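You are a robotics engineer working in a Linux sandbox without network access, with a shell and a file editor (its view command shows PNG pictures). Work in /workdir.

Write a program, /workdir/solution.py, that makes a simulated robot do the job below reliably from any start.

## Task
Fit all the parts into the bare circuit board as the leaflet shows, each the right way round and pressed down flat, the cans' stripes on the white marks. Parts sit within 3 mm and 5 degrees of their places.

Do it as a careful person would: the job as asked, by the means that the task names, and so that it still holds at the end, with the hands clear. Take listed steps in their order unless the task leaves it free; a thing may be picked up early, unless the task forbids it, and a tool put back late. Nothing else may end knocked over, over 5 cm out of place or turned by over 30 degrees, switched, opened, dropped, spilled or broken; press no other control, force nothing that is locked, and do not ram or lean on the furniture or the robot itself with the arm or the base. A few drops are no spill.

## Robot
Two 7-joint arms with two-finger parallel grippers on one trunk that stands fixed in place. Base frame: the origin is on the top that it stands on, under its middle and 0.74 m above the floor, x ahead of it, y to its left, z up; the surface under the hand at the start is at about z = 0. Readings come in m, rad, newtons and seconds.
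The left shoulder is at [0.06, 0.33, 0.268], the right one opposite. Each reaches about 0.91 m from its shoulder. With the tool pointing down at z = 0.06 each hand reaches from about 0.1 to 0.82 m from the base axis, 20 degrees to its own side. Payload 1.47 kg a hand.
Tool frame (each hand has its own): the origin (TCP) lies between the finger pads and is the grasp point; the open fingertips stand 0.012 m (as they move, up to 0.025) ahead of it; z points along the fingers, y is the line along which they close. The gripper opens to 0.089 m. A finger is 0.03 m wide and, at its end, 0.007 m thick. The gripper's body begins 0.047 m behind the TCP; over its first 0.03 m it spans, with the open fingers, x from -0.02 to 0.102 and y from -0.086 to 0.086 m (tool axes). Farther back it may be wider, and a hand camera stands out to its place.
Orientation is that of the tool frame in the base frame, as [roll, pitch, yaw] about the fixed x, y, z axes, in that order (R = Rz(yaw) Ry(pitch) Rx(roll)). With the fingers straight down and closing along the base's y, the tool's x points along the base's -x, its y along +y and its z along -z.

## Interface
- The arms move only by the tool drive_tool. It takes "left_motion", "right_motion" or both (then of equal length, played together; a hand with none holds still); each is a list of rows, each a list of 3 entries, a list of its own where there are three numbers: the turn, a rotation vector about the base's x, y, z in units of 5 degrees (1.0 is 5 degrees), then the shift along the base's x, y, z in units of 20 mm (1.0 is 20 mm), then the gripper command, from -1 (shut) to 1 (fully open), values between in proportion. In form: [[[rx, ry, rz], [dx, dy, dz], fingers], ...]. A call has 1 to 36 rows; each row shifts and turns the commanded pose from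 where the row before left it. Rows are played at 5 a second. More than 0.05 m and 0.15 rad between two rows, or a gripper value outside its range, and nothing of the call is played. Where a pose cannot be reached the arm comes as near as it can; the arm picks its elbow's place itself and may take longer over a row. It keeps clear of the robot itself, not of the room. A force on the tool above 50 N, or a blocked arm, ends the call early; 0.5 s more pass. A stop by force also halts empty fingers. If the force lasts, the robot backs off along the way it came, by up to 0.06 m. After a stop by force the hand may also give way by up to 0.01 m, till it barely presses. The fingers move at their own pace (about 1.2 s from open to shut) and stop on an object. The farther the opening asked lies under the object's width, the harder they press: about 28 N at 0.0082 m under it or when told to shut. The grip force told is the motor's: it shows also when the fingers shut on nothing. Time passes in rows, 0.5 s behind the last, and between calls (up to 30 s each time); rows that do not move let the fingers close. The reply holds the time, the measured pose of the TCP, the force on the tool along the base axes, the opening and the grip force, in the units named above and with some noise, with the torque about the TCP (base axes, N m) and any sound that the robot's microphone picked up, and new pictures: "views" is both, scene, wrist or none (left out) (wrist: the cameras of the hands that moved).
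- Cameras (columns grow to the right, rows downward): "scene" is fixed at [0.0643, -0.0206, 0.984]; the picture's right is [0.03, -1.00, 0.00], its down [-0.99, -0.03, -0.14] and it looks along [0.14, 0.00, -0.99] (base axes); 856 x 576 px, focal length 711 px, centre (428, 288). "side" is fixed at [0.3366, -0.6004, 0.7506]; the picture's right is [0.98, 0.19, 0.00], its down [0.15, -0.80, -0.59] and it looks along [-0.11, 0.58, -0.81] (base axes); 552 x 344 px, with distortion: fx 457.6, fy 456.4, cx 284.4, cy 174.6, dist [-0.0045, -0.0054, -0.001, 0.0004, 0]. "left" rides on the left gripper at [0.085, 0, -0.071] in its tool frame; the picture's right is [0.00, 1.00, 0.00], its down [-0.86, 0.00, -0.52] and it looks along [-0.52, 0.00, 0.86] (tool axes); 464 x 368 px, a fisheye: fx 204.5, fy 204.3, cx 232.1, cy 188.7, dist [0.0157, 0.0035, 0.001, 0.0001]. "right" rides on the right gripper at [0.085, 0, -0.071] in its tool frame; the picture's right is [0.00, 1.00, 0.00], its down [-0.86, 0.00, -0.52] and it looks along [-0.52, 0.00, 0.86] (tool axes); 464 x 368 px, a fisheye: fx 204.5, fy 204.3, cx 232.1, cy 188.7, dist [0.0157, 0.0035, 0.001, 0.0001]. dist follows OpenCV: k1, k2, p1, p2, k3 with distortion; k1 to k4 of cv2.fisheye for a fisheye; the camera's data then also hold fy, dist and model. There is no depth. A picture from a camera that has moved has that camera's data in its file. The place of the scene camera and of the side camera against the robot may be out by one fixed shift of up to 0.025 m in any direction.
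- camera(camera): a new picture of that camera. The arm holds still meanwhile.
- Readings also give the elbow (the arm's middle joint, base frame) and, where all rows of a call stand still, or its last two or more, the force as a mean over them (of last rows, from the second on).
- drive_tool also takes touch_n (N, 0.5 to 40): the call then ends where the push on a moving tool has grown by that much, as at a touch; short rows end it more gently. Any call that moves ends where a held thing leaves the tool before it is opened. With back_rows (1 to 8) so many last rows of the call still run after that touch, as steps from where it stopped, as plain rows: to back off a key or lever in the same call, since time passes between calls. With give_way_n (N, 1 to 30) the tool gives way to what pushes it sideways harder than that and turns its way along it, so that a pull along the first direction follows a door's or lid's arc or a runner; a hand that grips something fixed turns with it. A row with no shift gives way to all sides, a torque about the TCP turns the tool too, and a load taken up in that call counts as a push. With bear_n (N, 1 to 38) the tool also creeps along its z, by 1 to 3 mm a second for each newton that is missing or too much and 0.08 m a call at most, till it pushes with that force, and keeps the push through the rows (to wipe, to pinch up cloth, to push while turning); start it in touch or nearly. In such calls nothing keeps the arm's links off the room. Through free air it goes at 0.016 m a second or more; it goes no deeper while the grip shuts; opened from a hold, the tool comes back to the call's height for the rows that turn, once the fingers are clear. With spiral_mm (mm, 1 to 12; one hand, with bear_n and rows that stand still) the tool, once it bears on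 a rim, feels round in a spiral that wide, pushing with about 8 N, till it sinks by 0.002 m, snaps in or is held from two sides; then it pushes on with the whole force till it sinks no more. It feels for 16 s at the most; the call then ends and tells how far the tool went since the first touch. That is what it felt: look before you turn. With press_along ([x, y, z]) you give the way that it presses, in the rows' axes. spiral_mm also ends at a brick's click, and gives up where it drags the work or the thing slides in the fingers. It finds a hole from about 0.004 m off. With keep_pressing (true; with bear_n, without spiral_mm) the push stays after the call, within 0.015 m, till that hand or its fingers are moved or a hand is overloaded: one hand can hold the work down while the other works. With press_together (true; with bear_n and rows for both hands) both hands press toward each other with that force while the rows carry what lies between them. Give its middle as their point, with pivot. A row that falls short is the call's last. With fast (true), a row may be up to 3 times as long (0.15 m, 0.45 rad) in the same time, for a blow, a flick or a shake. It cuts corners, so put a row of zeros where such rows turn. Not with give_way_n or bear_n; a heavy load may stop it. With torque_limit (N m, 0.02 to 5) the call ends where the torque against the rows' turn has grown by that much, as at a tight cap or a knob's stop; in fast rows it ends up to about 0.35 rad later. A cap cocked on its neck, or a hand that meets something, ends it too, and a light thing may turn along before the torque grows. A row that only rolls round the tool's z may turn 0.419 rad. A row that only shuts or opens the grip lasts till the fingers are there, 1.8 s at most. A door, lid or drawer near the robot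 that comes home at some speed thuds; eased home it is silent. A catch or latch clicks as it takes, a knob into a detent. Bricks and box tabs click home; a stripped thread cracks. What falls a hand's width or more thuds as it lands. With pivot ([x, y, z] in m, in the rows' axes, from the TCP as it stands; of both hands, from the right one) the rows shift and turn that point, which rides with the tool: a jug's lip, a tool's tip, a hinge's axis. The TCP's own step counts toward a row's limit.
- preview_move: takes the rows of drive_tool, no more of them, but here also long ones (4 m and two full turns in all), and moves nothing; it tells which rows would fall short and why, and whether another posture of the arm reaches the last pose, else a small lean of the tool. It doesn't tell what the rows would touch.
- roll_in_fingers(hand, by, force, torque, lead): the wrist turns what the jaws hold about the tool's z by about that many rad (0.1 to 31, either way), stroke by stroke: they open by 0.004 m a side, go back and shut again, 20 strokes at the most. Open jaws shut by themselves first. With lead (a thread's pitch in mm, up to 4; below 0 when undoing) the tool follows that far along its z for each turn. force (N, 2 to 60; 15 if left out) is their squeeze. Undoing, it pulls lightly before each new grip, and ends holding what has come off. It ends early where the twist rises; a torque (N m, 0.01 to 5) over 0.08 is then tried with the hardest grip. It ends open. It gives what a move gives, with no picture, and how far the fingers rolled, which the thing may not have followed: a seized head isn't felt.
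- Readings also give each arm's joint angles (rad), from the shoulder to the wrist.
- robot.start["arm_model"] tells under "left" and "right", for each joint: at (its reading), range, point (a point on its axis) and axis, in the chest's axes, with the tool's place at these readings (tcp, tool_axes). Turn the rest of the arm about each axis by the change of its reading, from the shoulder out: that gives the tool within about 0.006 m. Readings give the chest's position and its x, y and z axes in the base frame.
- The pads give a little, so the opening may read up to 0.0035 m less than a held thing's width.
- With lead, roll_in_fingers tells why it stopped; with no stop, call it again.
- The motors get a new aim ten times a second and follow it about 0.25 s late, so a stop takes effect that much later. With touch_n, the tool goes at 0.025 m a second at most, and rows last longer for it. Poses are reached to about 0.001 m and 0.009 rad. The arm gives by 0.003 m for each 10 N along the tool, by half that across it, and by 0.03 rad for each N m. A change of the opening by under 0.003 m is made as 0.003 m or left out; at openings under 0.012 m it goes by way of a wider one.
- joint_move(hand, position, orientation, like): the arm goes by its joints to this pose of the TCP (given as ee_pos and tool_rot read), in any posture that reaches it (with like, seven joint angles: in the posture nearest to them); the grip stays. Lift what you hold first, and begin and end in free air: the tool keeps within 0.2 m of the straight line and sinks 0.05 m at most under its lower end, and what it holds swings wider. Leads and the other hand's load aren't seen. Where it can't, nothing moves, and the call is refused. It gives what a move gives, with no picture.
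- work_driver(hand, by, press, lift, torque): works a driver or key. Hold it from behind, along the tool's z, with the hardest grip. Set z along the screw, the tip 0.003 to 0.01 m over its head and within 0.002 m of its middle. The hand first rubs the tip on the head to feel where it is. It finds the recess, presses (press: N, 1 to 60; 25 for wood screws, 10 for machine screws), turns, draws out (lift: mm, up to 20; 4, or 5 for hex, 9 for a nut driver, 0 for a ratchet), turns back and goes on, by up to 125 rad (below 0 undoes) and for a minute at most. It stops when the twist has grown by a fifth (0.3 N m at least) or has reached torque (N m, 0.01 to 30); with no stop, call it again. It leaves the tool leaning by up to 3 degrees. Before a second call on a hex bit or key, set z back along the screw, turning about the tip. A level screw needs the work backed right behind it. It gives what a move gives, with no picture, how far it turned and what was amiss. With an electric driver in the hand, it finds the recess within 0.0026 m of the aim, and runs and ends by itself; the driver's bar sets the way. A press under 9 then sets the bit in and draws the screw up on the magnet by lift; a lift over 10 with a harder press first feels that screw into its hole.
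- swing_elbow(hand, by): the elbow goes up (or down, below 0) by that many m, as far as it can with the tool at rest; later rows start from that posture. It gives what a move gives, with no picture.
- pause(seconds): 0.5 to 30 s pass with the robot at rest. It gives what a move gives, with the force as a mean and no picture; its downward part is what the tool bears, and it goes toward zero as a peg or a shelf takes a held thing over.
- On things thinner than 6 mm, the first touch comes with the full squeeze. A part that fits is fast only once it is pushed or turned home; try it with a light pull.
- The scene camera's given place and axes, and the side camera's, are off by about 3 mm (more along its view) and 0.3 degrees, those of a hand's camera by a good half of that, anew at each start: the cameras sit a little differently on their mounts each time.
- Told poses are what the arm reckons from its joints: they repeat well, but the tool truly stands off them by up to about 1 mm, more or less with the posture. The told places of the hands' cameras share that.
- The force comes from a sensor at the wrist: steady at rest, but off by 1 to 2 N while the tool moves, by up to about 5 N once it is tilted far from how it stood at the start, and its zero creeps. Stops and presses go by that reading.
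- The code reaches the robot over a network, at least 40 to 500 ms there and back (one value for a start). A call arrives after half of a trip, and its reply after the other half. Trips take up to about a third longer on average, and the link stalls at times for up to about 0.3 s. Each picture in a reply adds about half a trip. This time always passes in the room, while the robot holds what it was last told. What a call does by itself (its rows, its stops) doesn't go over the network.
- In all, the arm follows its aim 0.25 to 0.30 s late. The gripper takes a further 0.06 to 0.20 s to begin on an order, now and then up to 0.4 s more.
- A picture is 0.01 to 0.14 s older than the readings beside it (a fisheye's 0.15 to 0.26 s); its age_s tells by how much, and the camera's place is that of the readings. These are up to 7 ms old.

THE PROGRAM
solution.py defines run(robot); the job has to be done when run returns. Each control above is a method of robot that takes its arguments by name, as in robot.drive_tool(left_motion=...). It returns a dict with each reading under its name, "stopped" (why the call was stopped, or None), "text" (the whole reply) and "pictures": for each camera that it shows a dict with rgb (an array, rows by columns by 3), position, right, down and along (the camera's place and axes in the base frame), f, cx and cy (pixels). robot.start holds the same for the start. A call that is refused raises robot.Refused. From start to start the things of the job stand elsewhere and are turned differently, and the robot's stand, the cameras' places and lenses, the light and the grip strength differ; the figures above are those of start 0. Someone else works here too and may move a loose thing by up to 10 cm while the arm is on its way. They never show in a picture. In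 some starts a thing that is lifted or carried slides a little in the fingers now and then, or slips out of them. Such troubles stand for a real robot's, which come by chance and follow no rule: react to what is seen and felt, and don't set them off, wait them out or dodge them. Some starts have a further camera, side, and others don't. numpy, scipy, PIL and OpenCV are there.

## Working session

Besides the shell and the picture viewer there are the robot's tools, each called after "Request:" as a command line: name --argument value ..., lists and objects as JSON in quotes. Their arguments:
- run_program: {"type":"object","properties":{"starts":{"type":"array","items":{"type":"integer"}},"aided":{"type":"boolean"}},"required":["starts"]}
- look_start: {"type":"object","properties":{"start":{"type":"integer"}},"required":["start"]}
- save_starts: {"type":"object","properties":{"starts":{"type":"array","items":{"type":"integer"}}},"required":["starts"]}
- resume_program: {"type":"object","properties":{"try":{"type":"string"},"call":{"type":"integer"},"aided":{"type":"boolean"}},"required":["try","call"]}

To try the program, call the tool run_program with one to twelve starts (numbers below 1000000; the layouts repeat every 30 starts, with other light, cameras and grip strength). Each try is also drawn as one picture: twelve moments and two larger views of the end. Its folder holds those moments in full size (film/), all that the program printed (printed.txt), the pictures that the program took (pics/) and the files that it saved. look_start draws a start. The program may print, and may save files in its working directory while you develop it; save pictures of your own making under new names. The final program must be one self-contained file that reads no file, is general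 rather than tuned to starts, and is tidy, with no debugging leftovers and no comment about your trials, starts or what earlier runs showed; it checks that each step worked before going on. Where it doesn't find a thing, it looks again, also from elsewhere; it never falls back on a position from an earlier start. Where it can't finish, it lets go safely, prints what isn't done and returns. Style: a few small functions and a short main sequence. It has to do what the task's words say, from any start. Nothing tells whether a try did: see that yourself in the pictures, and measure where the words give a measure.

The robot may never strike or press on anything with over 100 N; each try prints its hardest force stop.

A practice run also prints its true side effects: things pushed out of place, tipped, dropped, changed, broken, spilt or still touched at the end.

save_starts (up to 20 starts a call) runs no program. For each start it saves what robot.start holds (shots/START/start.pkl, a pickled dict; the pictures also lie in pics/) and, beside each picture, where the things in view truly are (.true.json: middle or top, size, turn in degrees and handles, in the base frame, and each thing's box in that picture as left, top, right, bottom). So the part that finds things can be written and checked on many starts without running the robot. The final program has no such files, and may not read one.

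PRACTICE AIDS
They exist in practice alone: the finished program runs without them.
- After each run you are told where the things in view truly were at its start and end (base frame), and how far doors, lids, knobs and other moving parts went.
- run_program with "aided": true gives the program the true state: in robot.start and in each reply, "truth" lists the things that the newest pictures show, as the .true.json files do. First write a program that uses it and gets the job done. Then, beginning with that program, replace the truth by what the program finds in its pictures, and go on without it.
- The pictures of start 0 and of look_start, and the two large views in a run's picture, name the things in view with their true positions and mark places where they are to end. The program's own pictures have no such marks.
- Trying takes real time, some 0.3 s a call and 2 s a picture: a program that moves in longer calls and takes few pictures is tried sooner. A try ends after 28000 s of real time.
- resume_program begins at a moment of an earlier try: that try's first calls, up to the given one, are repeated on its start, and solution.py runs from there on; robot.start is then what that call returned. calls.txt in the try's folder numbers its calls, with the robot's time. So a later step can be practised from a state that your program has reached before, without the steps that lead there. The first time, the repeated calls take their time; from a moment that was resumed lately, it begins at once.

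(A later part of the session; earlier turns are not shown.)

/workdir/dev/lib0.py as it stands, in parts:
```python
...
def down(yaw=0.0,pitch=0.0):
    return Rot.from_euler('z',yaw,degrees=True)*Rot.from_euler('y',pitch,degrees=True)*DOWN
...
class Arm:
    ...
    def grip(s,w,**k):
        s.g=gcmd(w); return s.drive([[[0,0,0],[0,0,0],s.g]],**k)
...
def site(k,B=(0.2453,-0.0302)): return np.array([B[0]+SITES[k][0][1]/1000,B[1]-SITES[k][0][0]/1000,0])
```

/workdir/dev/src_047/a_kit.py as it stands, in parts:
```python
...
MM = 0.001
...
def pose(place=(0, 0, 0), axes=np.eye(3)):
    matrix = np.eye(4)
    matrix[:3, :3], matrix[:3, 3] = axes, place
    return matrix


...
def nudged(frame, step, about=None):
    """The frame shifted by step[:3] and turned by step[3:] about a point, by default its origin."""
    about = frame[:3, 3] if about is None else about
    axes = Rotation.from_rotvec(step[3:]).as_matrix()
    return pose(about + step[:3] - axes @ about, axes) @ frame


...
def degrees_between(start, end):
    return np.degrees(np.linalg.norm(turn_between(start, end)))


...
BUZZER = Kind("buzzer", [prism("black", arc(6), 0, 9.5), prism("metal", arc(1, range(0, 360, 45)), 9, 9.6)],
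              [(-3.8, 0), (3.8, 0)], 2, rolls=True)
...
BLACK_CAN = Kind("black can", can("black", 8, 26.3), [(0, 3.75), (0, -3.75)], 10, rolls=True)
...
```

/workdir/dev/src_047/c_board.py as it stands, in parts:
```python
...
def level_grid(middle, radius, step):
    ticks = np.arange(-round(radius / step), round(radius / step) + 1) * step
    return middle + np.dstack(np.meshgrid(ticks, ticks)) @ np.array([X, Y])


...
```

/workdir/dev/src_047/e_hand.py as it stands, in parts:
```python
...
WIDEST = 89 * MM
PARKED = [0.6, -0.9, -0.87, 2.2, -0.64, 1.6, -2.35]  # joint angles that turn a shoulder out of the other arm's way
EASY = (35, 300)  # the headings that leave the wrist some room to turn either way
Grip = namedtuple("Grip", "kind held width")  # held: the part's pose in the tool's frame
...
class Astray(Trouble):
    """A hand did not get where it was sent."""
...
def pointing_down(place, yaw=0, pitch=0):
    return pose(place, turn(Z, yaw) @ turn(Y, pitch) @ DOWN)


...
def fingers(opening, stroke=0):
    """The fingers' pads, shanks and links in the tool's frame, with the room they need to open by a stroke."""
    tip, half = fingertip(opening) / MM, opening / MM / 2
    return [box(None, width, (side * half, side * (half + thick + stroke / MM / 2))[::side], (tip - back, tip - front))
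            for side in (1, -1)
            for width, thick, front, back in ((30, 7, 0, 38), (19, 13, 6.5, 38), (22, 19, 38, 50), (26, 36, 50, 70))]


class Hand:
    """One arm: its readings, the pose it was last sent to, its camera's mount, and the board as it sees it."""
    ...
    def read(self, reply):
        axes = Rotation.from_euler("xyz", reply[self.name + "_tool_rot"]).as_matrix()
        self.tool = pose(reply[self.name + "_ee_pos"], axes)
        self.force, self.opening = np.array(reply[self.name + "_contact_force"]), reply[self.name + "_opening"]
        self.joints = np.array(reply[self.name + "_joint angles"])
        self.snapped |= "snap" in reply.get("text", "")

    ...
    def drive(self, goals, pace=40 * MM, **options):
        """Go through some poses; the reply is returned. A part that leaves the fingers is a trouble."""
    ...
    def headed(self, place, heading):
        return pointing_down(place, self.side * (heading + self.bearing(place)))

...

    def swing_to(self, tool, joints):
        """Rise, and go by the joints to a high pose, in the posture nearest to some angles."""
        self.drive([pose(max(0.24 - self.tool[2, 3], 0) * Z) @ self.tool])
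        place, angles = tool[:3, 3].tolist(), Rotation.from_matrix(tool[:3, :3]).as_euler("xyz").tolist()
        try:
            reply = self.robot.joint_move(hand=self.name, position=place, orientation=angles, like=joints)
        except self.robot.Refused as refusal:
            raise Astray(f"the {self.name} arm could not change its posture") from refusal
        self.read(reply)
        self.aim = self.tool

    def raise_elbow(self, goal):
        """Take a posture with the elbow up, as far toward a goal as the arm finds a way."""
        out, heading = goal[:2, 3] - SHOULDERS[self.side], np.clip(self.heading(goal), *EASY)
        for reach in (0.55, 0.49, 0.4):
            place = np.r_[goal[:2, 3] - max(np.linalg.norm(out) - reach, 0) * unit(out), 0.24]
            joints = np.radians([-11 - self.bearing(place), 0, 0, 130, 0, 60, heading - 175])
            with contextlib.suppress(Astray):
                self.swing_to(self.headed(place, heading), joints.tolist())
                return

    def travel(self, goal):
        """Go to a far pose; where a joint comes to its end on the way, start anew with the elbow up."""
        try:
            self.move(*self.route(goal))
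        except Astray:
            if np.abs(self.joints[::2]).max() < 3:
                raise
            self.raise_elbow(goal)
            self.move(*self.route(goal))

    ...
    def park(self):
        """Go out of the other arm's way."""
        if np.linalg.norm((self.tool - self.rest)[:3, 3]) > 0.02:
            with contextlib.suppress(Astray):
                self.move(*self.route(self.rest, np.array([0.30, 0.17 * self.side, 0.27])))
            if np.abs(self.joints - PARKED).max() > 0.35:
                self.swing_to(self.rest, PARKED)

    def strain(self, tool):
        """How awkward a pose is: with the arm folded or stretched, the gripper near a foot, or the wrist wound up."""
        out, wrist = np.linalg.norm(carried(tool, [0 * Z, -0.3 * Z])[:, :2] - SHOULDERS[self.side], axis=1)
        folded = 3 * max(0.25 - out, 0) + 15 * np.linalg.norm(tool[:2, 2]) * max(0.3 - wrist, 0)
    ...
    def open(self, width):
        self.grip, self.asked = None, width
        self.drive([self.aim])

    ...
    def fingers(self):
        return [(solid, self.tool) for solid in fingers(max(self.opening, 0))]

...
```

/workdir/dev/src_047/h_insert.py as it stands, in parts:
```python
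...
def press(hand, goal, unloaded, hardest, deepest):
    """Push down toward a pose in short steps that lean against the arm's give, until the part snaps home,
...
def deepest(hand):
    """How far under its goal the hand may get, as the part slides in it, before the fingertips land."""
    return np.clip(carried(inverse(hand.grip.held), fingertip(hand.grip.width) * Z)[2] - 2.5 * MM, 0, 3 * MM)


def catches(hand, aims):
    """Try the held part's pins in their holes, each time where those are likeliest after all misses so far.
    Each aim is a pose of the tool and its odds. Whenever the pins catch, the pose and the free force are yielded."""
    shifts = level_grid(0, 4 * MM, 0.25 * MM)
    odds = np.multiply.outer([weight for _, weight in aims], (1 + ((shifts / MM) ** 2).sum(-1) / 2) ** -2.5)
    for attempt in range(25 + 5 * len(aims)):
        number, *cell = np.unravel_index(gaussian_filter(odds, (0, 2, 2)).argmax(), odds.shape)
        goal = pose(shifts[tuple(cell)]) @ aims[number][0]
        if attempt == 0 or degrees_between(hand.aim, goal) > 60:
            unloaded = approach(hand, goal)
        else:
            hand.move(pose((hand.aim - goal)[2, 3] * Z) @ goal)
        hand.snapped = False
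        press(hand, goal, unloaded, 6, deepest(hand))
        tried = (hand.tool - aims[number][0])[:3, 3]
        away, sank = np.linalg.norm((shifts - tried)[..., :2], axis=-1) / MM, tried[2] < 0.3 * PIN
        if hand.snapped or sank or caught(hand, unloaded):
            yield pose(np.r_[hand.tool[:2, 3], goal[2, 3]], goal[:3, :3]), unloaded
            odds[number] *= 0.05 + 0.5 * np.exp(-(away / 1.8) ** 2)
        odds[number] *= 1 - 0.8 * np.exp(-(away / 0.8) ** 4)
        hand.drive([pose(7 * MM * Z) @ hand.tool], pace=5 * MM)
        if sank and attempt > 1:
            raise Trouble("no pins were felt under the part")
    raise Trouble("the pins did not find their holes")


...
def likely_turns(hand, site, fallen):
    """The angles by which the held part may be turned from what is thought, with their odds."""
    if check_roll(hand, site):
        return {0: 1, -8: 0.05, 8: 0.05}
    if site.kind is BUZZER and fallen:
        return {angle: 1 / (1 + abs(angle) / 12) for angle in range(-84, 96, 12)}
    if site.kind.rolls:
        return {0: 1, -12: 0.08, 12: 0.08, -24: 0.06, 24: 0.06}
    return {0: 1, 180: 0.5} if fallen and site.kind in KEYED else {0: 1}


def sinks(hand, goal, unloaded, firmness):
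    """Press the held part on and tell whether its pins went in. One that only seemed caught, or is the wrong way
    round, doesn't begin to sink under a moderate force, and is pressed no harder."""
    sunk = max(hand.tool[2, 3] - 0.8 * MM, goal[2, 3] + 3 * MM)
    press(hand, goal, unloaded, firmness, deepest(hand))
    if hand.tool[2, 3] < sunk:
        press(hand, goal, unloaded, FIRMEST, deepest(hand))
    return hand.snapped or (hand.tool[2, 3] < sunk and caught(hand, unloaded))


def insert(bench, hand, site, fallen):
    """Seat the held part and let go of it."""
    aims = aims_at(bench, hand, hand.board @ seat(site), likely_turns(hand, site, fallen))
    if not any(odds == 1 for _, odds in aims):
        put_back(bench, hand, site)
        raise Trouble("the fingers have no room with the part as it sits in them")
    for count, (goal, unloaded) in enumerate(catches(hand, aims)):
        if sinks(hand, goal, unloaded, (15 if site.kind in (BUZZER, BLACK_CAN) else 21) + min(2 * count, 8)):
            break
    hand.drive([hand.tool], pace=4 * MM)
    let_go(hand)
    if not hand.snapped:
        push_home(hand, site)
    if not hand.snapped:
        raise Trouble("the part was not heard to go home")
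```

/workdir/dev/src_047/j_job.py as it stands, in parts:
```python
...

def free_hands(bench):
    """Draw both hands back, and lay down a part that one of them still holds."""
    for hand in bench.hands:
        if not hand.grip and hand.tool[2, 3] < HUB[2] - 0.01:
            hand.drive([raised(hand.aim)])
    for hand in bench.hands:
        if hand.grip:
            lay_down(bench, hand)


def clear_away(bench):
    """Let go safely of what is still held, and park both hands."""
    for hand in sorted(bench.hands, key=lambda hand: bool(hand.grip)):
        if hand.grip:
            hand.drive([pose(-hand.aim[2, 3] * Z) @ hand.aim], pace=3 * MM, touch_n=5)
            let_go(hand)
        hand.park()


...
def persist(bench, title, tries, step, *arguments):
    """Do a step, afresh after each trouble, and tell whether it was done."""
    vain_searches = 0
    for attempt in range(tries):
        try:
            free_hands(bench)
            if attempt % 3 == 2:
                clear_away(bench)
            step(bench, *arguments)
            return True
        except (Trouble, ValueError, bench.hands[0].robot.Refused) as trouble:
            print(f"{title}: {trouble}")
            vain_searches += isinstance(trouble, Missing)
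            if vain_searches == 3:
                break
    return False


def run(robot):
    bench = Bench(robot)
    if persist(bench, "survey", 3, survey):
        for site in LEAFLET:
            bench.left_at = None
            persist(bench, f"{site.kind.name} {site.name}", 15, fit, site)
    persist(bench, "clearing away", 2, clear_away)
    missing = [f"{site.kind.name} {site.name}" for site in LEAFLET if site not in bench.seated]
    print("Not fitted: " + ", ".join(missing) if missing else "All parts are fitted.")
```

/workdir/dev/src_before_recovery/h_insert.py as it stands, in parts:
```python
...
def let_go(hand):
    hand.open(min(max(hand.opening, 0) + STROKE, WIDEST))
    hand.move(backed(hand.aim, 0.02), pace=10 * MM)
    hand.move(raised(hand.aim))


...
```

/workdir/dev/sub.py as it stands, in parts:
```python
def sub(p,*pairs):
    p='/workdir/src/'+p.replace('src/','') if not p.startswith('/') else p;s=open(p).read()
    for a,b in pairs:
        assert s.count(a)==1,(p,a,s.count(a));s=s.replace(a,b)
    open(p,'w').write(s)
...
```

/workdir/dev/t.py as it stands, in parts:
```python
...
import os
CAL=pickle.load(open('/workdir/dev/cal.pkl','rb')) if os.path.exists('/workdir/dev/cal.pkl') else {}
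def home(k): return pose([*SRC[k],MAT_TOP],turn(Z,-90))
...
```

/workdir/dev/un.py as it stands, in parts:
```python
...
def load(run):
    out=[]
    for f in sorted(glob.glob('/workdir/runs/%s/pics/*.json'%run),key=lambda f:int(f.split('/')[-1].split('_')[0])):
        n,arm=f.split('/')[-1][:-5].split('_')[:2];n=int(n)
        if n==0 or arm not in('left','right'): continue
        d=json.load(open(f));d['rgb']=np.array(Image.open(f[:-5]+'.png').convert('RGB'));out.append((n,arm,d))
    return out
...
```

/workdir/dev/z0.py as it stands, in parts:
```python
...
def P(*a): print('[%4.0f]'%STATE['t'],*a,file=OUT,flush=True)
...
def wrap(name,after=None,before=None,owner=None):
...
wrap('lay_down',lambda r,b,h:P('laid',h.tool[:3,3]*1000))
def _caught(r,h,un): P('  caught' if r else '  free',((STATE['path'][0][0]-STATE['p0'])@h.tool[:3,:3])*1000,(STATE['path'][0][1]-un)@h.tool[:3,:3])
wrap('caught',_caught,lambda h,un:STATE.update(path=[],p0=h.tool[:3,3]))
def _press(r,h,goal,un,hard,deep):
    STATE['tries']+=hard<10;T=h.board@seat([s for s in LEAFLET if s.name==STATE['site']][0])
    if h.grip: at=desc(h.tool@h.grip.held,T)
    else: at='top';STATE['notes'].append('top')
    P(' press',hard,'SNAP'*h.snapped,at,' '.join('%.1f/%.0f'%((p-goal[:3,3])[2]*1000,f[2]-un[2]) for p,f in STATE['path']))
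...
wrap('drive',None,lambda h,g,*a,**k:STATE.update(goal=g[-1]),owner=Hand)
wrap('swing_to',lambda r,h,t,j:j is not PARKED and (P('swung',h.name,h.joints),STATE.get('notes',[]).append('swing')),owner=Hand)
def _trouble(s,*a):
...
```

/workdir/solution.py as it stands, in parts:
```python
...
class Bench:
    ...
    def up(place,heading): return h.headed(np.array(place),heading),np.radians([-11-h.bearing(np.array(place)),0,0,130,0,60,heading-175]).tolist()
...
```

```bash
cd /workdir; python3 - <<'E'
import sys
sys.path.insert(0,'/workdir/dev')
from sub import *
sub('src/e_hand.py',
('''PARKED = [0.6, -0.9, -0.87, 2.2, -0.64, 1.6, -2.35]  # joint angles that turn a shoulder out of the other arm's way
''','''PARKED = np.array([0.6, -0.9, -0.87, 2.2, -0.64, 1.6, -2.35])  # joint angles that leave the other arm its way
WRIST_BEND = 5  # the joint that bends the wrist; below zero the wrist has flipped over
'''),
('''    def swing_to(self, tool, joints):
        """Rise, and go by the joints to a high pose, in the posture nearest to some angles."""
        self.drive([pose(max(0.24 - self.tool[2, 3], 0) * Z) @ self.tool])
        place, angles = tool[:3, 3].tolist(), Rotation.from_matrix(tool[:3, :3]).as_euler("xyz").tolist()
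        try:
            reply = self.robot.joint_move(hand=self.name, position=place, orientation=angles, like=joints)
        except self.robot.Refused as refusal:
            raise Astray(f"the {self.name} arm could not change its posture") from refusal
        self.read(reply)
        self.aim = self.tool

    def raise_elbow(self, goal):
        """Take a posture with the elbow up, as far toward a goal as the arm finds a way."""
''','''    def pose_at(self, joints):
        """The tool's pose at some joint angles, by the arm's model."""
        start = self.robot.start
        model = start["arm_model"][self.name]
        tool = pose(model["tcp"], np.transpose(model["tool_axes"]))
        for angle, axis, point in list(zip(joints - model["at"], model["axis"], model["point"]))[::-1]:
            tool = nudged(tool, np.r_[0, 0, 0, angle * np.array(axis)], np.array(point))
        return pose(start["chest position"], np.transpose(start["chest axes"])) @ tool

    def swing_to(self, tool, joints=None):
        """Rise, and go by the joints to a high pose, in the posture nearest to some angles or else in any."""
        self.drive([pose(max(0.24 - self.tool[2, 3], 0) * Z) @ self.tool])
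        place, angles = tool[:3, 3].tolist(), Rotation.from_matrix(tool[:3, :3]).as_euler("xyz").tolist()
        posture = {} if joints is None else {"like": joints.tolist()}
        try:
            reply = self.robot.joint_move(hand=self.name, position=place, orientation=angles, **posture)
        except self.robot.Refused as refusal:
            raise Astray(f"the {self.name} arm could not change its posture") from refusal
        self.read(reply)
        self.aim = self.tool

    def unwind(self):
        """Get from any posture to the parked one: out at the resting place, in short steps with the wrist straight."""
        self.swing_to(self.rest)
        straight = np.arange(7) != WRIST_BEND
        for start, end in itertools.pairwise([self.joints, self.joints * straight, PARKED * straight, PARKED]):
            for joints in np.linspace(start, end, int(np.abs(end - start).max()) + 2)[1:]:
                self.swing_to(self.pose_at(joints), joints)

    def raise_elbow(self, goal):
        """Take a posture with the elbow up, as far toward a goal as the arm finds a way, or else the parked one."""
'''),
('''                self.swing_to(self.headed(place, heading), joints.tolist())
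                return
''','''                self.swing_to(self.headed(place, heading), joints)
                return
        self.park()
'''),
('''        """Go to a far pose; where a joint comes to its end on the way, start anew with the elbow up."""''',
 '''        """Go to a far pose; where a joint comes to its end or the wrist flips, start anew with the elbow up."""'''),
('''            if np.abs(self.joints[::2]).max() < 3:
''','''            if np.abs(self.joints[::2]).max() < 3 and self.joints[WRIST_BEND] > 0:
'''),
('''            if np.abs(self.joints - PARKED).max() > 0.35:
                self.swing_to(self.rest, PARKED)
''','''            if np.abs(self.joints - PARKED).max() > 0.35:
                try:
                    self.swing_to(self.rest, PARKED)
                except Astray:
                    self.unwind()
'''))
sub('src/h_insert.py',
('''    shifts = level_grid(0, 4 * MM, 0.25 * MM)
''','''    shifts, drift = level_grid(0, 4 * MM, 0.25 * MM), np.zeros(3)
'''),
('''        goal = pose(shifts[tuple(cell)]) @ aims[number][0]
''','''        goal = pose(shifts[tuple(cell)] - drift) @ aims[number][0]
'''),
('''        away, sank = np.linalg.norm''','''        drift[:2] = np.clip(drift + 0.5 * (tried - shifts[tuple(cell)]), -0.7 * MM, 0.7 * MM)[:2]
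        away, sank = np.linalg.norm'''),
('''    """Try the held part's pins in their holes, each time where those are likeliest after all misses so far.
    Each aim is a pose of the tool and its odds. Whenever the pins catch, the pose and the free force are yielded."""''',
'''    """Try the held part's pins in their holes, each time where those are likeliest after all misses so far, and
    allowing for how the hand has drifted. Each aim is a pose of the tool and its odds. Whenever the pins catch,
    the pose and the free force are yielded."""'''),
("{0: 1, -8: 0.05, 8: 0.05}","{0: 1, -5: 0.05, 5: 0.05}"),
('''def sinks(hand, goal, unloaded, firmness):
    """Press the held part on and tell whether its pins went in. One that only seemed caught, or is the wrong way
    round, doesn't begin to sink under a moderate force, and is pressed no harder."""
    sunk = max(hand.tool[2, 3] - 0.8 * MM, goal[2, 3] + 3 * MM)
    press(hand, goal, unloaded, firmness, deepest(hand))
''','''def rock(hand):
    """Lean on a pressed part to all sides in turn, so that pins on the rims of their holes slip in."""
    middle = hand.aim
    for side in (X, -X, Y, -Y):
        if not hand.snapped:
            hand.drive([pose(3 * MM * side) @ middle, middle], pace=4 * MM)


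def sinks(hand, goal, unloaded, failures):
    """Press the held part on and tell whether its pins went in. One that only seemed caught, or is the wrong way
    round, doesn't begin to sink under a moderate force, and is pressed no harder, or it would slide in the fingers.
    The buzzer slides soonest, but is low enough to be rocked."""
    kind = hand.grip.kind
    firmness = 14 if kind is BUZZER else (15 if kind is BLACK_CAN else 21) + min(2 * failures, 8)
    press(hand, goal, unloaded, 7, deepest(hand))
    sunk = max(hand.tool[2, 3] - 0.8 * MM, goal[2, 3] + 3 * MM)
    press(hand, goal, unloaded, firmness, deepest(hand))
    if kind is BUZZER and hand.tool[2, 3] > sunk:
        rock(hand)
'''),
('''    for count, (goal, unloaded) in enumerate(catches(hand, aims)):
        if sinks(hand, goal, unloaded, (15 if site.kind in (BUZZER, BLACK_CAN) else 21) + min(2 * count, 8)):
''','''    for failures, (goal, unloaded) in enumerate(catches(hand, aims)):
        if sinks(hand, goal, unloaded, failures):
'''))
sub('src/j_job.py',
('''def clear_away(bench):
    """Let go safely of what is still held, and park both hands."""
    for hand in sorted(bench.hands, key=lambda hand: bool(hand.grip)):
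        if hand.grip:
            hand.drive([pose(-hand.aim[2, 3] * Z) @ hand.aim], pace=3 * MM, touch_n=5)
            let_go(hand)
        hand.park()
''','''def park_hands(bench):
    for hand in sorted(bench.hands, key=lambda hand: bool(hand.grip)):
        hand.park()


def set_down(hand):
    """Lower what a hand holds, wherever it is, till it touches, and let go."""
    with contextlib.suppress(Trouble, hand.robot.Refused):
        hand.drive([pose(-hand.aim[2, 3] * Z) @ hand.aim], pace=3 * MM, touch_n=5)
        let_go(hand)
        hand.park()
'''),
('''            free_hands(bench)
            if attempt % 3 == 2:
                clear_away(bench)
''','''            if attempt % 3 == 2:
                park_hands(bench)
            free_hands(bench)
'''),
('''    persist(bench, "clearing away", 2, clear_away)
''','''    persist(bench, "clearing away", 3, park_hands)
    for hand in bench.hands:
        if hand.grip:
            set_down(hand)
'''))
E
cat > /tmp/x3.py <<'E'
import pickle
def run(robot):
    np.set_printoptions(precision=2,suppress=True,linewidth=200)
    s=dict(robot.start);s['pictures']=robot.camera(camera='left')['pictures'];s['arm_model']=pickle.load(open('/workdir/shots/0/start.pkl','rb'))['arm_model'];robot.start=s
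    h=Hand(robot,'left',1);h.asked=0
    print((h.pose_at(h.joints)-h.tool)[:3,3]*1000,degrees_between(h.pose_at(h.joints),h.tool))
    f=Hand.swing_to
    def sw(self,t,j=None):
        try: f(self,t,j);print('ok',self.joints,self.tool[:3,3],self.opening)
        except Astray: print('refused',j);raise
    Hand.swing_to=sw
    h.travel(pointing_down([.25,-.05,.13],90));print(h.tool[:3,3],h.joints)
E
./build.sh /tmp/x3.py; awk 'length>120' src/*.py
```

```text
1656 solution.py
```

Request:
resume_program --try "047_start59" --call 760 --aided true

```text
start 59: the program ran to its end; ended at 1177 s after 30 calls; force stops 0; side effects: tht buzzer is still touched; picture: runs/068_start59/film.png
truly, at the start (base frame, m): round buzzer middle [0.198, 0.163, 0.016], turned -90.0 degrees; blue relay middle [0.198, -0.223, 0.019], turned -90.0 degrees; green terminal connector middle [0.198, 0.287, 0.02], turned -90.0 degrees; small transformer middle [0.198, 0.225, 0.02], turned -90.0 degrees; red film capacitor middle [0.198, -0.285, 0.021], turned -90.0 degrees; red film capacitor middle [0.198, -0.347, 0.021], turned -90.0 degrees; orange blade fuse middle [0.26, 0.287, 0.017], turned -90.0 degrees; orange blade fuse middle [0.26, 0.225, 0.017], turned -90.0 degrees; black can capacitor middle [0.322, 0.287, 0.024], turned -90.0 degrees; black can capacitor middle [0.322, 0.225, 0.024], turned -90.0 degrees; black can capacitor middle [0.26, 0.163, 0.024], turned -90.0 degrees; green control card middle [0.259, -0.223, 0.025], turned -90.0 degrees; heat sink middle [0.323, -0.232, 0.03], turned -90.0 degrees; heat sink middle [0.323, -0.338, 0.03], turned -90.0 degrees; copper ring inductor middle [0.26, -0.291, 0.03], turned -90.0 degrees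; brown can capacitor middle [0.26, -0.347, 0.031], turned -90.0 degrees
truly, at the end (base frame, m): round buzzer middle [0.25, -0.061, 0.11], turned 73.0 degrees; blue relay middle [0.207, -0.112, 0.025], turned -90.0 degrees; green terminal connector middle [0.198, 0.287, 0.02], turned -90.0 degrees; small transformer middle [0.198, 0.225, 0.02], turned -90.0 degrees; red film capacitor middle [0.198, -0.285, 0.021], turned -90.0 degrees; red film capacitor middle [0.198, -0.347, 0.021], turned -90.0 degrees; orange blade fuse middle [0.26, 0.287, 0.017], turned -90.0 degrees; orange blade fuse middle [0.26, 0.225, 0.017], turned -90.0 degrees; black can capacitor middle [0.322, 0.287, 0.024], turned -90.0 degrees; black can capacitor middle [0.322, 0.225, 0.024], turned -90.0 degrees; black can capacitor middle [0.26, 0.163, 0.024], turned -90.0 degrees; green control card middle [0.259, -0.223, 0.025], turned -90.0 degrees; heat sink middle [0.323, -0.232, 0.03], turned -90.0 degrees; heat sink middle [0.323, -0.338, 0.03], turned -90.0 degrees; copper ring inductor middle [0.26, -0.291, 0.03], turned -90.0 degrees; brown can capacitor middle [0.26, -0.347, 0.031], turned -90.0 degrees
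[-0.15  0.2  -0.31] 0.1295089932277429
refused [ 0.92  0.    0.    2.27  0.    1.05 -0.38]
refused [ 0.92  0.    0.    2.27  0.    1.05 -0.38]
refused [ 0.92  0.    0.    2.27  0.    1.05 -0.38]
refused [ 0.6  -0.9  -0.87  2.2  -0.64  1.6  -2.35]
ok [ 1.25 -0.31 -1.65  1.76  2.83 -1.36  0.53] [0.33 0.55 0.3 ] 0.0117
ok [ 1.23 -0.36 -1.59  1.77  2.72 -0.69  0.63] [0.49 0.61 0.31] 0.0117
ok [ 1.25 -0.28 -1.66  1.78  2.73  0.01  0.66] [0.61 0.65 0.42] 0.0117
ok [ 1.06 -0.41 -1.46  1.89  1.93  0.05 -0.12] [0.59 0.69 0.42] 0.0117
ok [ 0.93 -0.63 -1.26  1.99  1.04 -0.01 -0.87] [0.57 0.7  0.47] 0.0117
ok [ 0.76 -0.75 -1.06  2.09  0.22 -0.   -1.63] [0.54 0.65 0.56] 0.0117
ok [ 0.59 -0.89 -0.87  2.2  -0.63 -0.01 -2.36] [0.49 0.57 0.64] 0.0117
ok [ 0.59 -0.89 -0.87  2.2  -0.63  0.8  -2.35] [0.48 0.57 0.44] 0.0117
ok [ 0.58 -0.88 -0.86  2.2  -0.63  1.59 -2.36] [0.33 0.55 0.31] 0.0117
[ 0.25 -0.05  0.13] [ 0.84 -0.01  0.26  2.36  0.    0.79 -0.46]
```

```bash
cd /workdir; python3 - <<'E'
import sys
sys.path.insert(0,'/workdir/dev')
from sub import *
sub('src/j_job.py',
('''def park_hands(bench):
    for hand in sorted''','''def clear_away(bench):
    """Park both hands, empty if what they hold can be laid down."""
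    with contextlib.suppress(Trouble):
        free_hands(bench)
    for hand in sorted'''),
("                park_hands(bench)\n","                clear_away(bench)\n"),
("3, park_hands)","3, clear_away)"))
sub('dev/z0.py',("lambda r,h,t,j:j is not PARKED","lambda r,h,t,j=None:j is not PARKED"),
("STATE['tries']+=hard<10","STATE['tries']+=hard<7"),
("def _caught(","wrap('rock',lambda r,h:(P('  rocked',h.snapped,h.tool[2,3]*1000-STATE['z0'],h.force),STATE['notes'].append('rock')),lambda h:STATE.update(z0=h.tool[2,3]*1000))\nwrap('unwind',lambda r,h:STATE['notes'].append('unwind'),owner=Hand)\ndef _caught("))
E
./build.sh dev/z0.py; cat src/j_job.py | head -35
```

```text
1728 solution.py


# ---------------------------------------------------------------- the job

def free_hands(bench):
    """Draw both hands back, and lay down a part that one of them still holds."""
    for hand in bench.hands:
        if not hand.grip and hand.tool[2, 3] < HUB[2] - 0.01:
            hand.drive([raised(hand.aim)])
    for hand in bench.hands:
        if hand.grip:
            lay_down(bench, hand)


def clear_away(bench):
    """Park both hands, empty if what they hold can be laid down."""
    with contextlib.suppress(Trouble):
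        free_hands(bench)
    for hand in sorted(bench.hands, key=lambda hand: bool(hand.grip)):
        hand.park()


def set_down(hand):
    """Lower what a hand holds, wherever it is, till it touches, and let go."""
    with contextlib.suppress(Trouble, hand.robot.Refused):
        hand.drive([pose(-hand.aim[2, 3] * Z) @ hand.aim], pace=3 * MM, touch_n=5)
        let_go(hand)
        hand.park()


def fit(bench, site):
    """Fetch a site's part from its mat, or from wherever it has got to, and seat it."""
    if site in bench.loose:
        insert(bench, take_standing(bench, site), site, fallen=False)
    else:Traceback (most recent call last):
  File "<stdin>", line 13, in <module>
  File "/workdir/dev/sub.py", line 2, in sub
    p='/workdir/src/'+p.replace('src/','') if not p.startswith('/') else p;s=open(p).read()
                                                                             ~~~~^^^
FileNotFoundError: [Errno 2] No such file or directory: '/workdir/src/dev/z0.py'
```

Request:
run_program --starts '[59,58,46,26,23,11]' --aided true

```text
start 59: the program ran to its end; ended at 951 s after 647 calls; force stops 1, the hardest at 52 N; side effects: none; picture: runs/069_start59/film.png
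truly, at the start (base frame, m): round buzzer middle [0.198, 0.163, 0.016], turned -90.0 degrees; blue relay middle [0.198, -0.223, 0.019], turned -90.0 degrees; green terminal connector middle [0.198, 0.287, 0.02], turned -90.0 degrees; small transformer middle [0.198, 0.225, 0.02], turned -90.0 degrees; red film capacitor middle [0.198, -0.285, 0.021], turned -90.0 degrees; red film capacitor middle [0.198, -0.347, 0.021], turned -90.0 degrees; orange blade fuse middle [0.26, 0.287, 0.017], turned -90.0 degrees; orange blade fuse middle [0.26, 0.225, 0.017], turned -90.0 degrees; black can capacitor middle [0.322, 0.287, 0.024], turned -90.0 degrees; black can capacitor middle [0.322, 0.225, 0.024], turned -90.0 degrees; black can capacitor middle [0.26, 0.163, 0.024], turned -90.0 degrees; green control card middle [0.259, -0.223, 0.025], turned -90.0 degrees; heat sink middle [0.323, -0.232, 0.03], turned -90.0 degrees; heat sink middle [0.323, -0.338, 0.03], turned -90.0 degrees; copper ring inductor middle [0.26, -0.291, 0.03], turned -90.0 degrees; brown can capacitor middle [0.26, -0.347, 0.031], turned -90.0 degrees
truly, at the end (base frame, m): round buzzer middle [0.217, -0.004, 0.022], turned -90.0 degrees; blue relay middle [0.207, -0.112, 0.025], turned -90.0 degrees; green terminal connector middle [0.207, 0.054, 0.026], turned -90.0 degrees; small transformer middle [0.207, 0.022, 0.026], turned -90.0 degrees; red film capacitor middle [0.203, -0.076, 0.027], turned -90.0 degrees; red film capacitor middle [0.226, -0.076, 0.027], turned -90.0 degrees; orange blade fuse middle [0.253, 0.054, 0.031], turned -90.0 degrees; orange blade fuse middle [0.279, 0.054, 0.031], turned -90.0 degrees; black can capacitor middle [0.237, 0.022, 0.031], turned -90.0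 degrees; black can capacitor middle [0.262, 0.022, 0.03], turned -90.0 degrees; black can capacitor middle [0.285, 0.022, 0.03], turned -90.0 degrees; green control card middle [0.202, -0.034, 0.032], turned -90.0 degrees; heat sink middle [0.289, -0.094, 0.036], turned -90.0 degrees; heat sink middle [0.289, -0.026, 0.036], turned -90.0 degrees; copper ring inductor middle [0.249, -0.114, 0.036], turned -90.0 degrees; brown can capacitor middle [0.255, -0.076, 0.037], turned -90.0 degrees
All parts are fitted.
tilts 16 {}
K1:2 BZ:2 J1:2 T2:2 C5:2 C6:2 F1:2 F2:2top C1:2 C2:4 C3:4 U1:2 Q1:2 Q2:2 C4:2 L1:2 T1:2 cpu 77

start 58: the program ran to its end; ended at 1059 s after 602 calls; force stops 0; side effects: none; picture: runs/069_start58/film.png
truly, at the start (base frame, m): round buzzer middle [0.198, 0.163, 0.016], turned -90.0 degrees; blue relay middle [0.198, -0.223, 0.019], turned -90.0 degrees; green terminal connector middle [0.198, 0.287, 0.02], turned -90.0 degrees; small transformer middle [0.198, 0.225, 0.02], turned -90.0 degrees; red film capacitor middle [0.198, -0.285, 0.021], turned -90.0 degrees; red film capacitor middle [0.198, -0.347, 0.021], turned -90.0 degrees; orange blade fuse middle [0.26, 0.287, 0.017], turned -90.0 degrees; orange blade fuse middle [0.26, 0.225, 0.017], turned -90.0 degrees; black can capacitor middle [0.322, 0.287, 0.024], turned -90.0 degrees; black can capacitor middle [0.322, 0.225, 0.024], turned -90.0 degrees; black can capacitor middle [0.26, 0.163, 0.024], turned -90.0 degrees; green control card middle [0.259, -0.223, 0.025], turned -90.0 degrees; heat sink middle [0.323, -0.232, 0.03], turned -90.0 degrees; heat sink middle [0.323, -0.338, 0.03], turned -90.0 degrees; copper ring inductor middle [0.26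, -0.291, 0.03], turned -90.0 degrees; brown can capacitor middle [0.26, -0.347, 0.031], turned -90.0 degrees
truly, at the end (base frame, m): round buzzer middle [0.217, -0.004, 0.022], turned -90.0 degrees; blue relay middle [0.207, -0.112, 0.025], turned -90.0 degrees; green terminal connector middle [0.207, 0.054, 0.026], turned -90.0 degrees; small transformer middle [0.207, 0.022, 0.026], turned -90.0 degrees; red film capacitor middle [0.226, -0.076, 0.027], turned -90.0 degrees; red film capacitor middle [0.203, -0.076, 0.027], turned -90.0 degrees; orange blade fuse middle [0.253, 0.054, 0.031], turned -90.0 degrees; orange blade fuse middle [0.279, 0.054, 0.031], turned -90.0 degrees; black can capacitor middle [0.261, 0.022, 0.03], turned -90.0 degrees; black can capacitor middle [0.237, 0.022, 0.031], turned -90.0 degrees; black can capacitor middle [0.285, 0.022, 0.031], turned -90.0 degrees; green control card middle [0.202, -0.034, 0.031], turned -90.0 degrees; heat sink middle [0.289, -0.094, 0.036], turned -90.0 degrees; heat sink middle [0.289, -0.026, 0.037], turned -90.0 degrees; copper ring inductor middle [0.249, -0.114, 0.036], turned -90.0 degrees; brown can capacitor middle [0.255, -0.076, 0.037], turned -90.0 degrees
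All parts are fitted.
tilts 16 {}
K1:2 BZ:2 J1:2 T2:2 C5:2 C6:2 F1:2 F2:2 C1:2 C2:2 C3:2 U1:2 Q1:2 Q2:2 C4:2 L1:2 T1:2 cpu 78

start 46: the program ran to its end; ended at 1284 s after 783 calls; force stops 0; side effects: none; picture: runs/069_start46/film.png
truly, at the start (base frame, m): round buzzer middle [0.198, 0.163, 0.016], turned -90.0 degrees; blue relay middle [0.198, -0.223, 0.019], turned -90.0 degrees; green terminal connector middle [0.198, 0.287, 0.02], turned -90.0 degrees; small transformer middle [0.198, 0.225, 0.02], turned -90.0 degrees; red film capacitor middle [0.198, -0.285, 0.021], turned -90.0 degrees; red film capacitor middle [0.198, -0.347, 0.021], turned -90.0 degrees; orange blade fuse middle [0.26, 0.287, 0.017], turned -90.0 degrees; orange blade fuse middle [0.26, 0.225, 0.017], turned -90.0 degrees; black can capacitor middle [0.322, 0.287, 0.024], turned -90.0 degrees; black can capacitor middle [0.322, 0.225, 0.024], turned -90.0 degrees; black can capacitor middle [0.26, 0.163, 0.024], turned -90.0 degrees; green control card middle [0.259, -0.223, 0.025], turned -90.0 degrees; heat sink middle [0.323, -0.232, 0.03], turned -90.0 degrees; heat sink middle [0.323, -0.338, 0.03], turned -90.0 degrees; copper ring inductor middle [0.26, -0.291, 0.03], turned -90.0 degrees; brown can capacitor middle [0.26, -0.347, 0.031], turned -90.0 degrees
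truly, at the end (base frame, m): round buzzer middle [0.217, -0.004, 0.023], turned -90.0 degrees; blue relay middle [0.207, -0.112, 0.025], turned -90.0 degrees; green terminal connector middle [0.207, 0.054, 0.026], turned -90.0 degrees; small transformer middle [0.207, 0.022, 0.027], turned -90.0 degrees; red film capacitor middle [0.226, -0.076, 0.027], turned -90.0 degrees; red film capacitor middle [0.203, -0.076, 0.027], turned -90.0 degrees; orange blade fuse middle [0.253, 0.054, 0.031], turned -90.0 degrees; orange blade fuse middle [0.279, 0.054, 0.031], turned -90.0 degrees; black can capacitor middle [0.237, 0.022, 0.03], turned -90.0 degrees; black can capacitor middle [0.261, 0.022, 0.03], turned -90.0 degrees; black can capacitor middle [0.285, 0.022, 0.031], turned -90.0 degrees; green control card middle [0.202, -0.034, 0.031], turned -90.0 degrees; heat sink middle [0.289, -0.094, 0.036], turned -90.0 degrees; heat sink middle [0.289, -0.026, 0.036], turned -90.0 degrees; copper ring inductor middle [0.249, -0.114, 0.036], turned -90.0 degrees; brown can capacitor middle [0.255, -0.076, 0.037], turned -90.0 degrees
black can C3: the part slipped out of the fingers
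black can C3: the right hand did not get where it was sent
black can C3: the part has to be laid in the open first
All parts are fitted.
tilts 16 {}
K1:2 BZ:2 J1:2 T2:2 C5:2 C6:2 F1:2top F2:2 C1:2 C2:2 C3:2 U1:2 Q1:2 Q2:2 C4:4 L1:2 T1:2 cpu 216

start 26: the program ran to its end; ended at 1103 s after 632 calls; force stops 0; side effects: none; picture: runs/069_start26/film.png
truly, at the start (base frame, m): round buzzer middle [0.198, 0.163, 0.016], turned -90.0 degrees; blue relay middle [0.198, -0.223, 0.019], turned -90.0 degrees; green terminal connector middle [0.198, 0.287, 0.02], turned -90.0 degrees; small transformer middle [0.198, 0.225, 0.02], turned -90.0 degrees; red film capacitor middle [0.198, -0.285, 0.021], turned -90.0 degrees; red film capacitor middle [0.198, -0.347, 0.021], turned -90.0 degrees; orange blade fuse middle [0.26, 0.287, 0.017], turned -90.0 degrees; orange blade fuse middle [0.26, 0.225, 0.017], turned -90.0 degrees; black can capacitor middle [0.322, 0.287, 0.024], turned -90.0 degrees; black can capacitor middle [0.322, 0.225, 0.024], turned -90.0 degrees; black can capacitor middle [0.26, 0.163, 0.024], turned -90.0 degrees; green control card middle [0.259, -0.223, 0.025], turned -90.0 degrees; heat sink middle [0.323, -0.232, 0.03], turned -90.0 degrees; heat sink middle [0.323, -0.338, 0.03], turned -90.0 degrees; copper ring inductor middle [0.26, -0.291, 0.03], turned -90.0 degrees; brown can capacitor middle [0.26, -0.347, 0.031], turned -90.0 degrees
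truly, at the end (base frame, m): round buzzer middle [0.217, -0.004, 0.022], turned -90.0 degrees; blue relay middle [0.207, -0.112, 0.025], turned -90.0 degrees; green terminal connector middle [0.207, 0.054, 0.026], turned -90.0 degrees; small transformer middle [0.207, 0.022, 0.026], turned -90.0 degrees; red film capacitor middle [0.226, -0.076, 0.027], turned -90.0 degrees; red film capacitor middle [0.203, -0.076, 0.027], turned -90.0 degrees; orange blade fuse middle [0.253, 0.054, 0.031], turned -90.0 degrees; orange blade fuse middle [0.279, 0.054, 0.031], turned -90.0 degrees; black can capacitor middle [0.237, 0.022, 0.03], turned -90.0 degrees; black can capacitor middle [0.261, 0.022, 0.031], turned -90.0 degrees; black can capacitor middle [0.285, 0.022, 0.03], turned -90.0 degrees; green control card middle [0.202, -0.034, 0.031], turned -90.0 degrees; heat sink middle [0.289, -0.094, 0.036], turned -90.0 degrees; heat sink middle [0.289, -0.026, 0.036], turned -90.0 degrees; copper ring inductor middle [0.249, -0.114, 0.036], turned -90.0 degrees; brown can capacitor middle [0.255, -0.076, 0.037], turned -90.0 degrees
All parts are fitted.
tilts 16 {}
K1:2 BZ:2 J1:2 T2:2 C5:2 C6:2 F1:2top F2:2 C1:2 C2:4 C3:2 U1:2 Q1:2 Q2:2 C4:2 L1:2 T1:2 cpu 80

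start 23: the program ran to its end; ended at 1181 s after 691 calls; force stops 1, the hardest at 50 N; side effects: none; picture: runs/069_start23/film.png
truly, at the start (base frame, m): round buzzer middle [0.198, 0.163, 0.016], turned -90.0 degrees; blue relay middle [0.198, -0.223, 0.019], turned -90.0 degrees; green terminal connector middle [0.198, 0.287, 0.02], turned -90.0 degrees; small transformer middle [0.198, 0.225, 0.02], turned -90.0 degrees; red film capacitor middle [0.198, -0.285, 0.021], turned -90.0 degrees; red film capacitor middle [0.198, -0.347, 0.021], turned -90.0 degrees; orange blade fuse middle [0.26, 0.287, 0.017], turned -90.0 degrees; orange blade fuse middle [0.26, 0.225, 0.017], turned -90.0 degrees; black can capacitor middle [0.322, 0.287, 0.024], turned -90.0 degrees; black can capacitor middle [0.322, 0.225, 0.024], turned -90.0 degrees; black can capacitor middle [0.26, 0.163, 0.024], turned -90.0 degrees; green control card middle [0.259, -0.223, 0.025], turned -90.0 degrees; heat sink middle [0.323, -0.232, 0.03], turned -90.0 degrees; heat sink middle [0.323, -0.338, 0.03], turned -90.0 degrees; copper ring inductor middle [0.26, -0.291, 0.03], turned -90.0 degrees; brown can capacitor middle [0.26, -0.347, 0.031], turned -90.0 degrees
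truly, at the end (base frame, m): round buzzer middle [0.217, -0.004, 0.022], turned -90.0 degrees; blue relay middle [0.207, -0.112, 0.025], turned -90.0 degrees; green terminal connector middle [0.207, 0.054, 0.026], turned -90.0 degrees; small transformer middle [0.207, 0.022, 0.026], turned -90.0 degrees; red film capacitor middle [0.203, -0.076, 0.027], turned -90.0 degrees; red film capacitor middle [0.226, -0.076, 0.027], turned -90.0 degrees; orange blade fuse middle [0.253, 0.054, 0.031], turned -90.0 degrees; orange blade fuse middle [0.279, 0.054, 0.031], turned -90.0 degrees; black can capacitor middle [0.237, 0.022, 0.03], turned -90.0 degrees; black can capacitor middle [0.261, 0.022, 0.03], turned -90.0 degrees; black can capacitor middle [0.285, 0.022, 0.03], turned -90.0 degrees; green control card middle [0.202, -0.034, 0.031], turned -90.0 degrees; heat sink middle [0.289, -0.094, 0.036], turned -90.0 degrees; heat sink middle [0.289, -0.026, 0.036], turned -90.0 degrees; copper ring inductor middle [0.249, -0.114, 0.036], turned -90.0 degrees; brown can capacitor middle [0.255, -0.076, 0.037], turned -90.0 degrees
black can C3: the part slipped out of the fingers
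All parts are fitted.
tilts 16 {}
K1:2 BZ:2 J1:2 T2:2 C5:2 C6:2 F1:2 F2:2top C1:2 C2:2 C3:2 U1:2 Q1:2 Q2:2 C4:2 L1:2 T1:2 cpu 118

start 11: the program ran to its end; ended at 976 s after 661 calls; force stops 0; side effects: none; picture: runs/069_start11/film.png
truly, at the start (base frame, m): round buzzer middle [0.198, 0.163, 0.016], turned -90.0 degrees; blue relay middle [0.198, -0.223, 0.019], turned -90.0 degrees; green terminal connector middle [0.198, 0.287, 0.02], turned -90.0 degrees; small transformer middle [0.198, 0.225, 0.02], turned -90.0 degrees; red film capacitor middle [0.198, -0.285, 0.021], turned -90.0 degrees; red film capacitor middle [0.198, -0.347, 0.021], turned -90.0 degrees; orange blade fuse middle [0.26, 0.287, 0.017], turned -90.0 degrees; orange blade fuse middle [0.26, 0.225, 0.017], turned -90.0 degrees; black can capacitor middle [0.322, 0.287, 0.024], turned -90.0 degrees; black can capacitor middle [0.322, 0.225, 0.024], turned -90.0 degrees; black can capacitor middle [0.26, 0.163, 0.024], turned -90.0 degrees; green control card middle [0.259, -0.223, 0.025], turned -90.0 degrees; heat sink middle [0.323, -0.232, 0.03], turned -90.0 degrees; heat sink middle [0.323, -0.338, 0.03], turned -90.0 degrees; copper ring inductor middle [0.26, -0.291, 0.03], turned -90.0 degrees; brown can capacitor middle [0.26, -0.347, 0.031], turned -90.0 degrees
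truly, at the end (base frame, m): round buzzer middle [0.217, -0.004, 0.022], turned -90.0 degrees; blue relay middle [0.207, -0.112, 0.025], turned -90.0 degrees; green terminal connector middle [0.207, 0.054, 0.026], turned -90.0 degrees; small transformer middle [0.207, 0.022, 0.026], turned -90.0 degrees; red film capacitor middle [0.226, -0.076, 0.027], turned -90.0 degrees; red film capacitor middle [0.203, -0.076, 0.027], turned -90.0 degrees; orange blade fuse middle [0.253, 0.054, 0.031], turned -90.0 degrees; orange blade fuse middle [0.279, 0.054, 0.031], turned -90.0 degrees; black can capacitor middle [0.237, 0.022, 0.03], turned -90.0 degrees; black can capacitor middle [0.262, 0.022, 0.03], turned -90.0 degrees; black can capacitor middle [0.285, 0.022, 0.03], turned -90.0 degrees; green control card middle [0.202, -0.034, 0.031], turned -90.0 degrees; heat sink middle [0.289, -0.094, 0.036], turned -90.0 degrees; heat sink middle [0.289, -0.026, 0.036], turned -90.0 degrees; copper ring inductor middle [0.249, -0.114, 0.036], turned -90.0 degrees; brown can capacitor middle [0.255, -0.076, 0.037], turned -90.0 degrees
All parts are fitted.
tilts 16 {'C2': 2}
K1:2 BZ:2 J1:2 T2:2 C5:2 C6:2 F1:2 F2:2top C1:2 C2:2 C3:6 U1:2 Q1:2 Q2:2 C4:4 L1:2 T1:2 cpu 80
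```

```bash
cd /workdir && ./build.sh && md5sum solution.py && wc -l solution.py && awk 'length>120' solution.py | wc -l && python -m py_compile solution.py && grep -n -i -E "truth|trace|debug|start [0-9]|run [0-9]|TODO|open\(|imwrite|pickle" solution.py; cat build.sh; ls runs | tail -20
```

```text
1647 solution.py
50b8f016da4d5d31b37cc7c6a95065d1  solution.py
1647 solution.py
0
962:    def open(self, width):
975:        self.open(0)
977:            self.open(min(max(self.opening, grip.width) + 8 * MM, WIDEST))
1170:    hand.open(grip.width + STROKE * (1 + 2 * roomy))
1180:    hand.open(min(max(hand.opening, 0) + STROKE, WIDEST))
1297:    hand.open(0)
1551:        taker.open(grip.width + 2 * STROKE)
1553:        giver.open(min(giver.opening + 3 * STROKE, WIDEST))
#!/bin/sh
# usage: build.sh [dev files...]
cat src/[a-y]_*.py "$@" > solution.py && python3 -c "import ast;ast.parse(open('solution.py').read())" && wc -l solution.py
055_start46
056_start46
057_start46
058_start46
059_start11
060_start59
061_start26
062_start26
063_start59
064_start59
065_start59
066_start59
067_start59
068_start59
069_start11
069_start23
069_start26
069_start46
069_start58
069_start59
```

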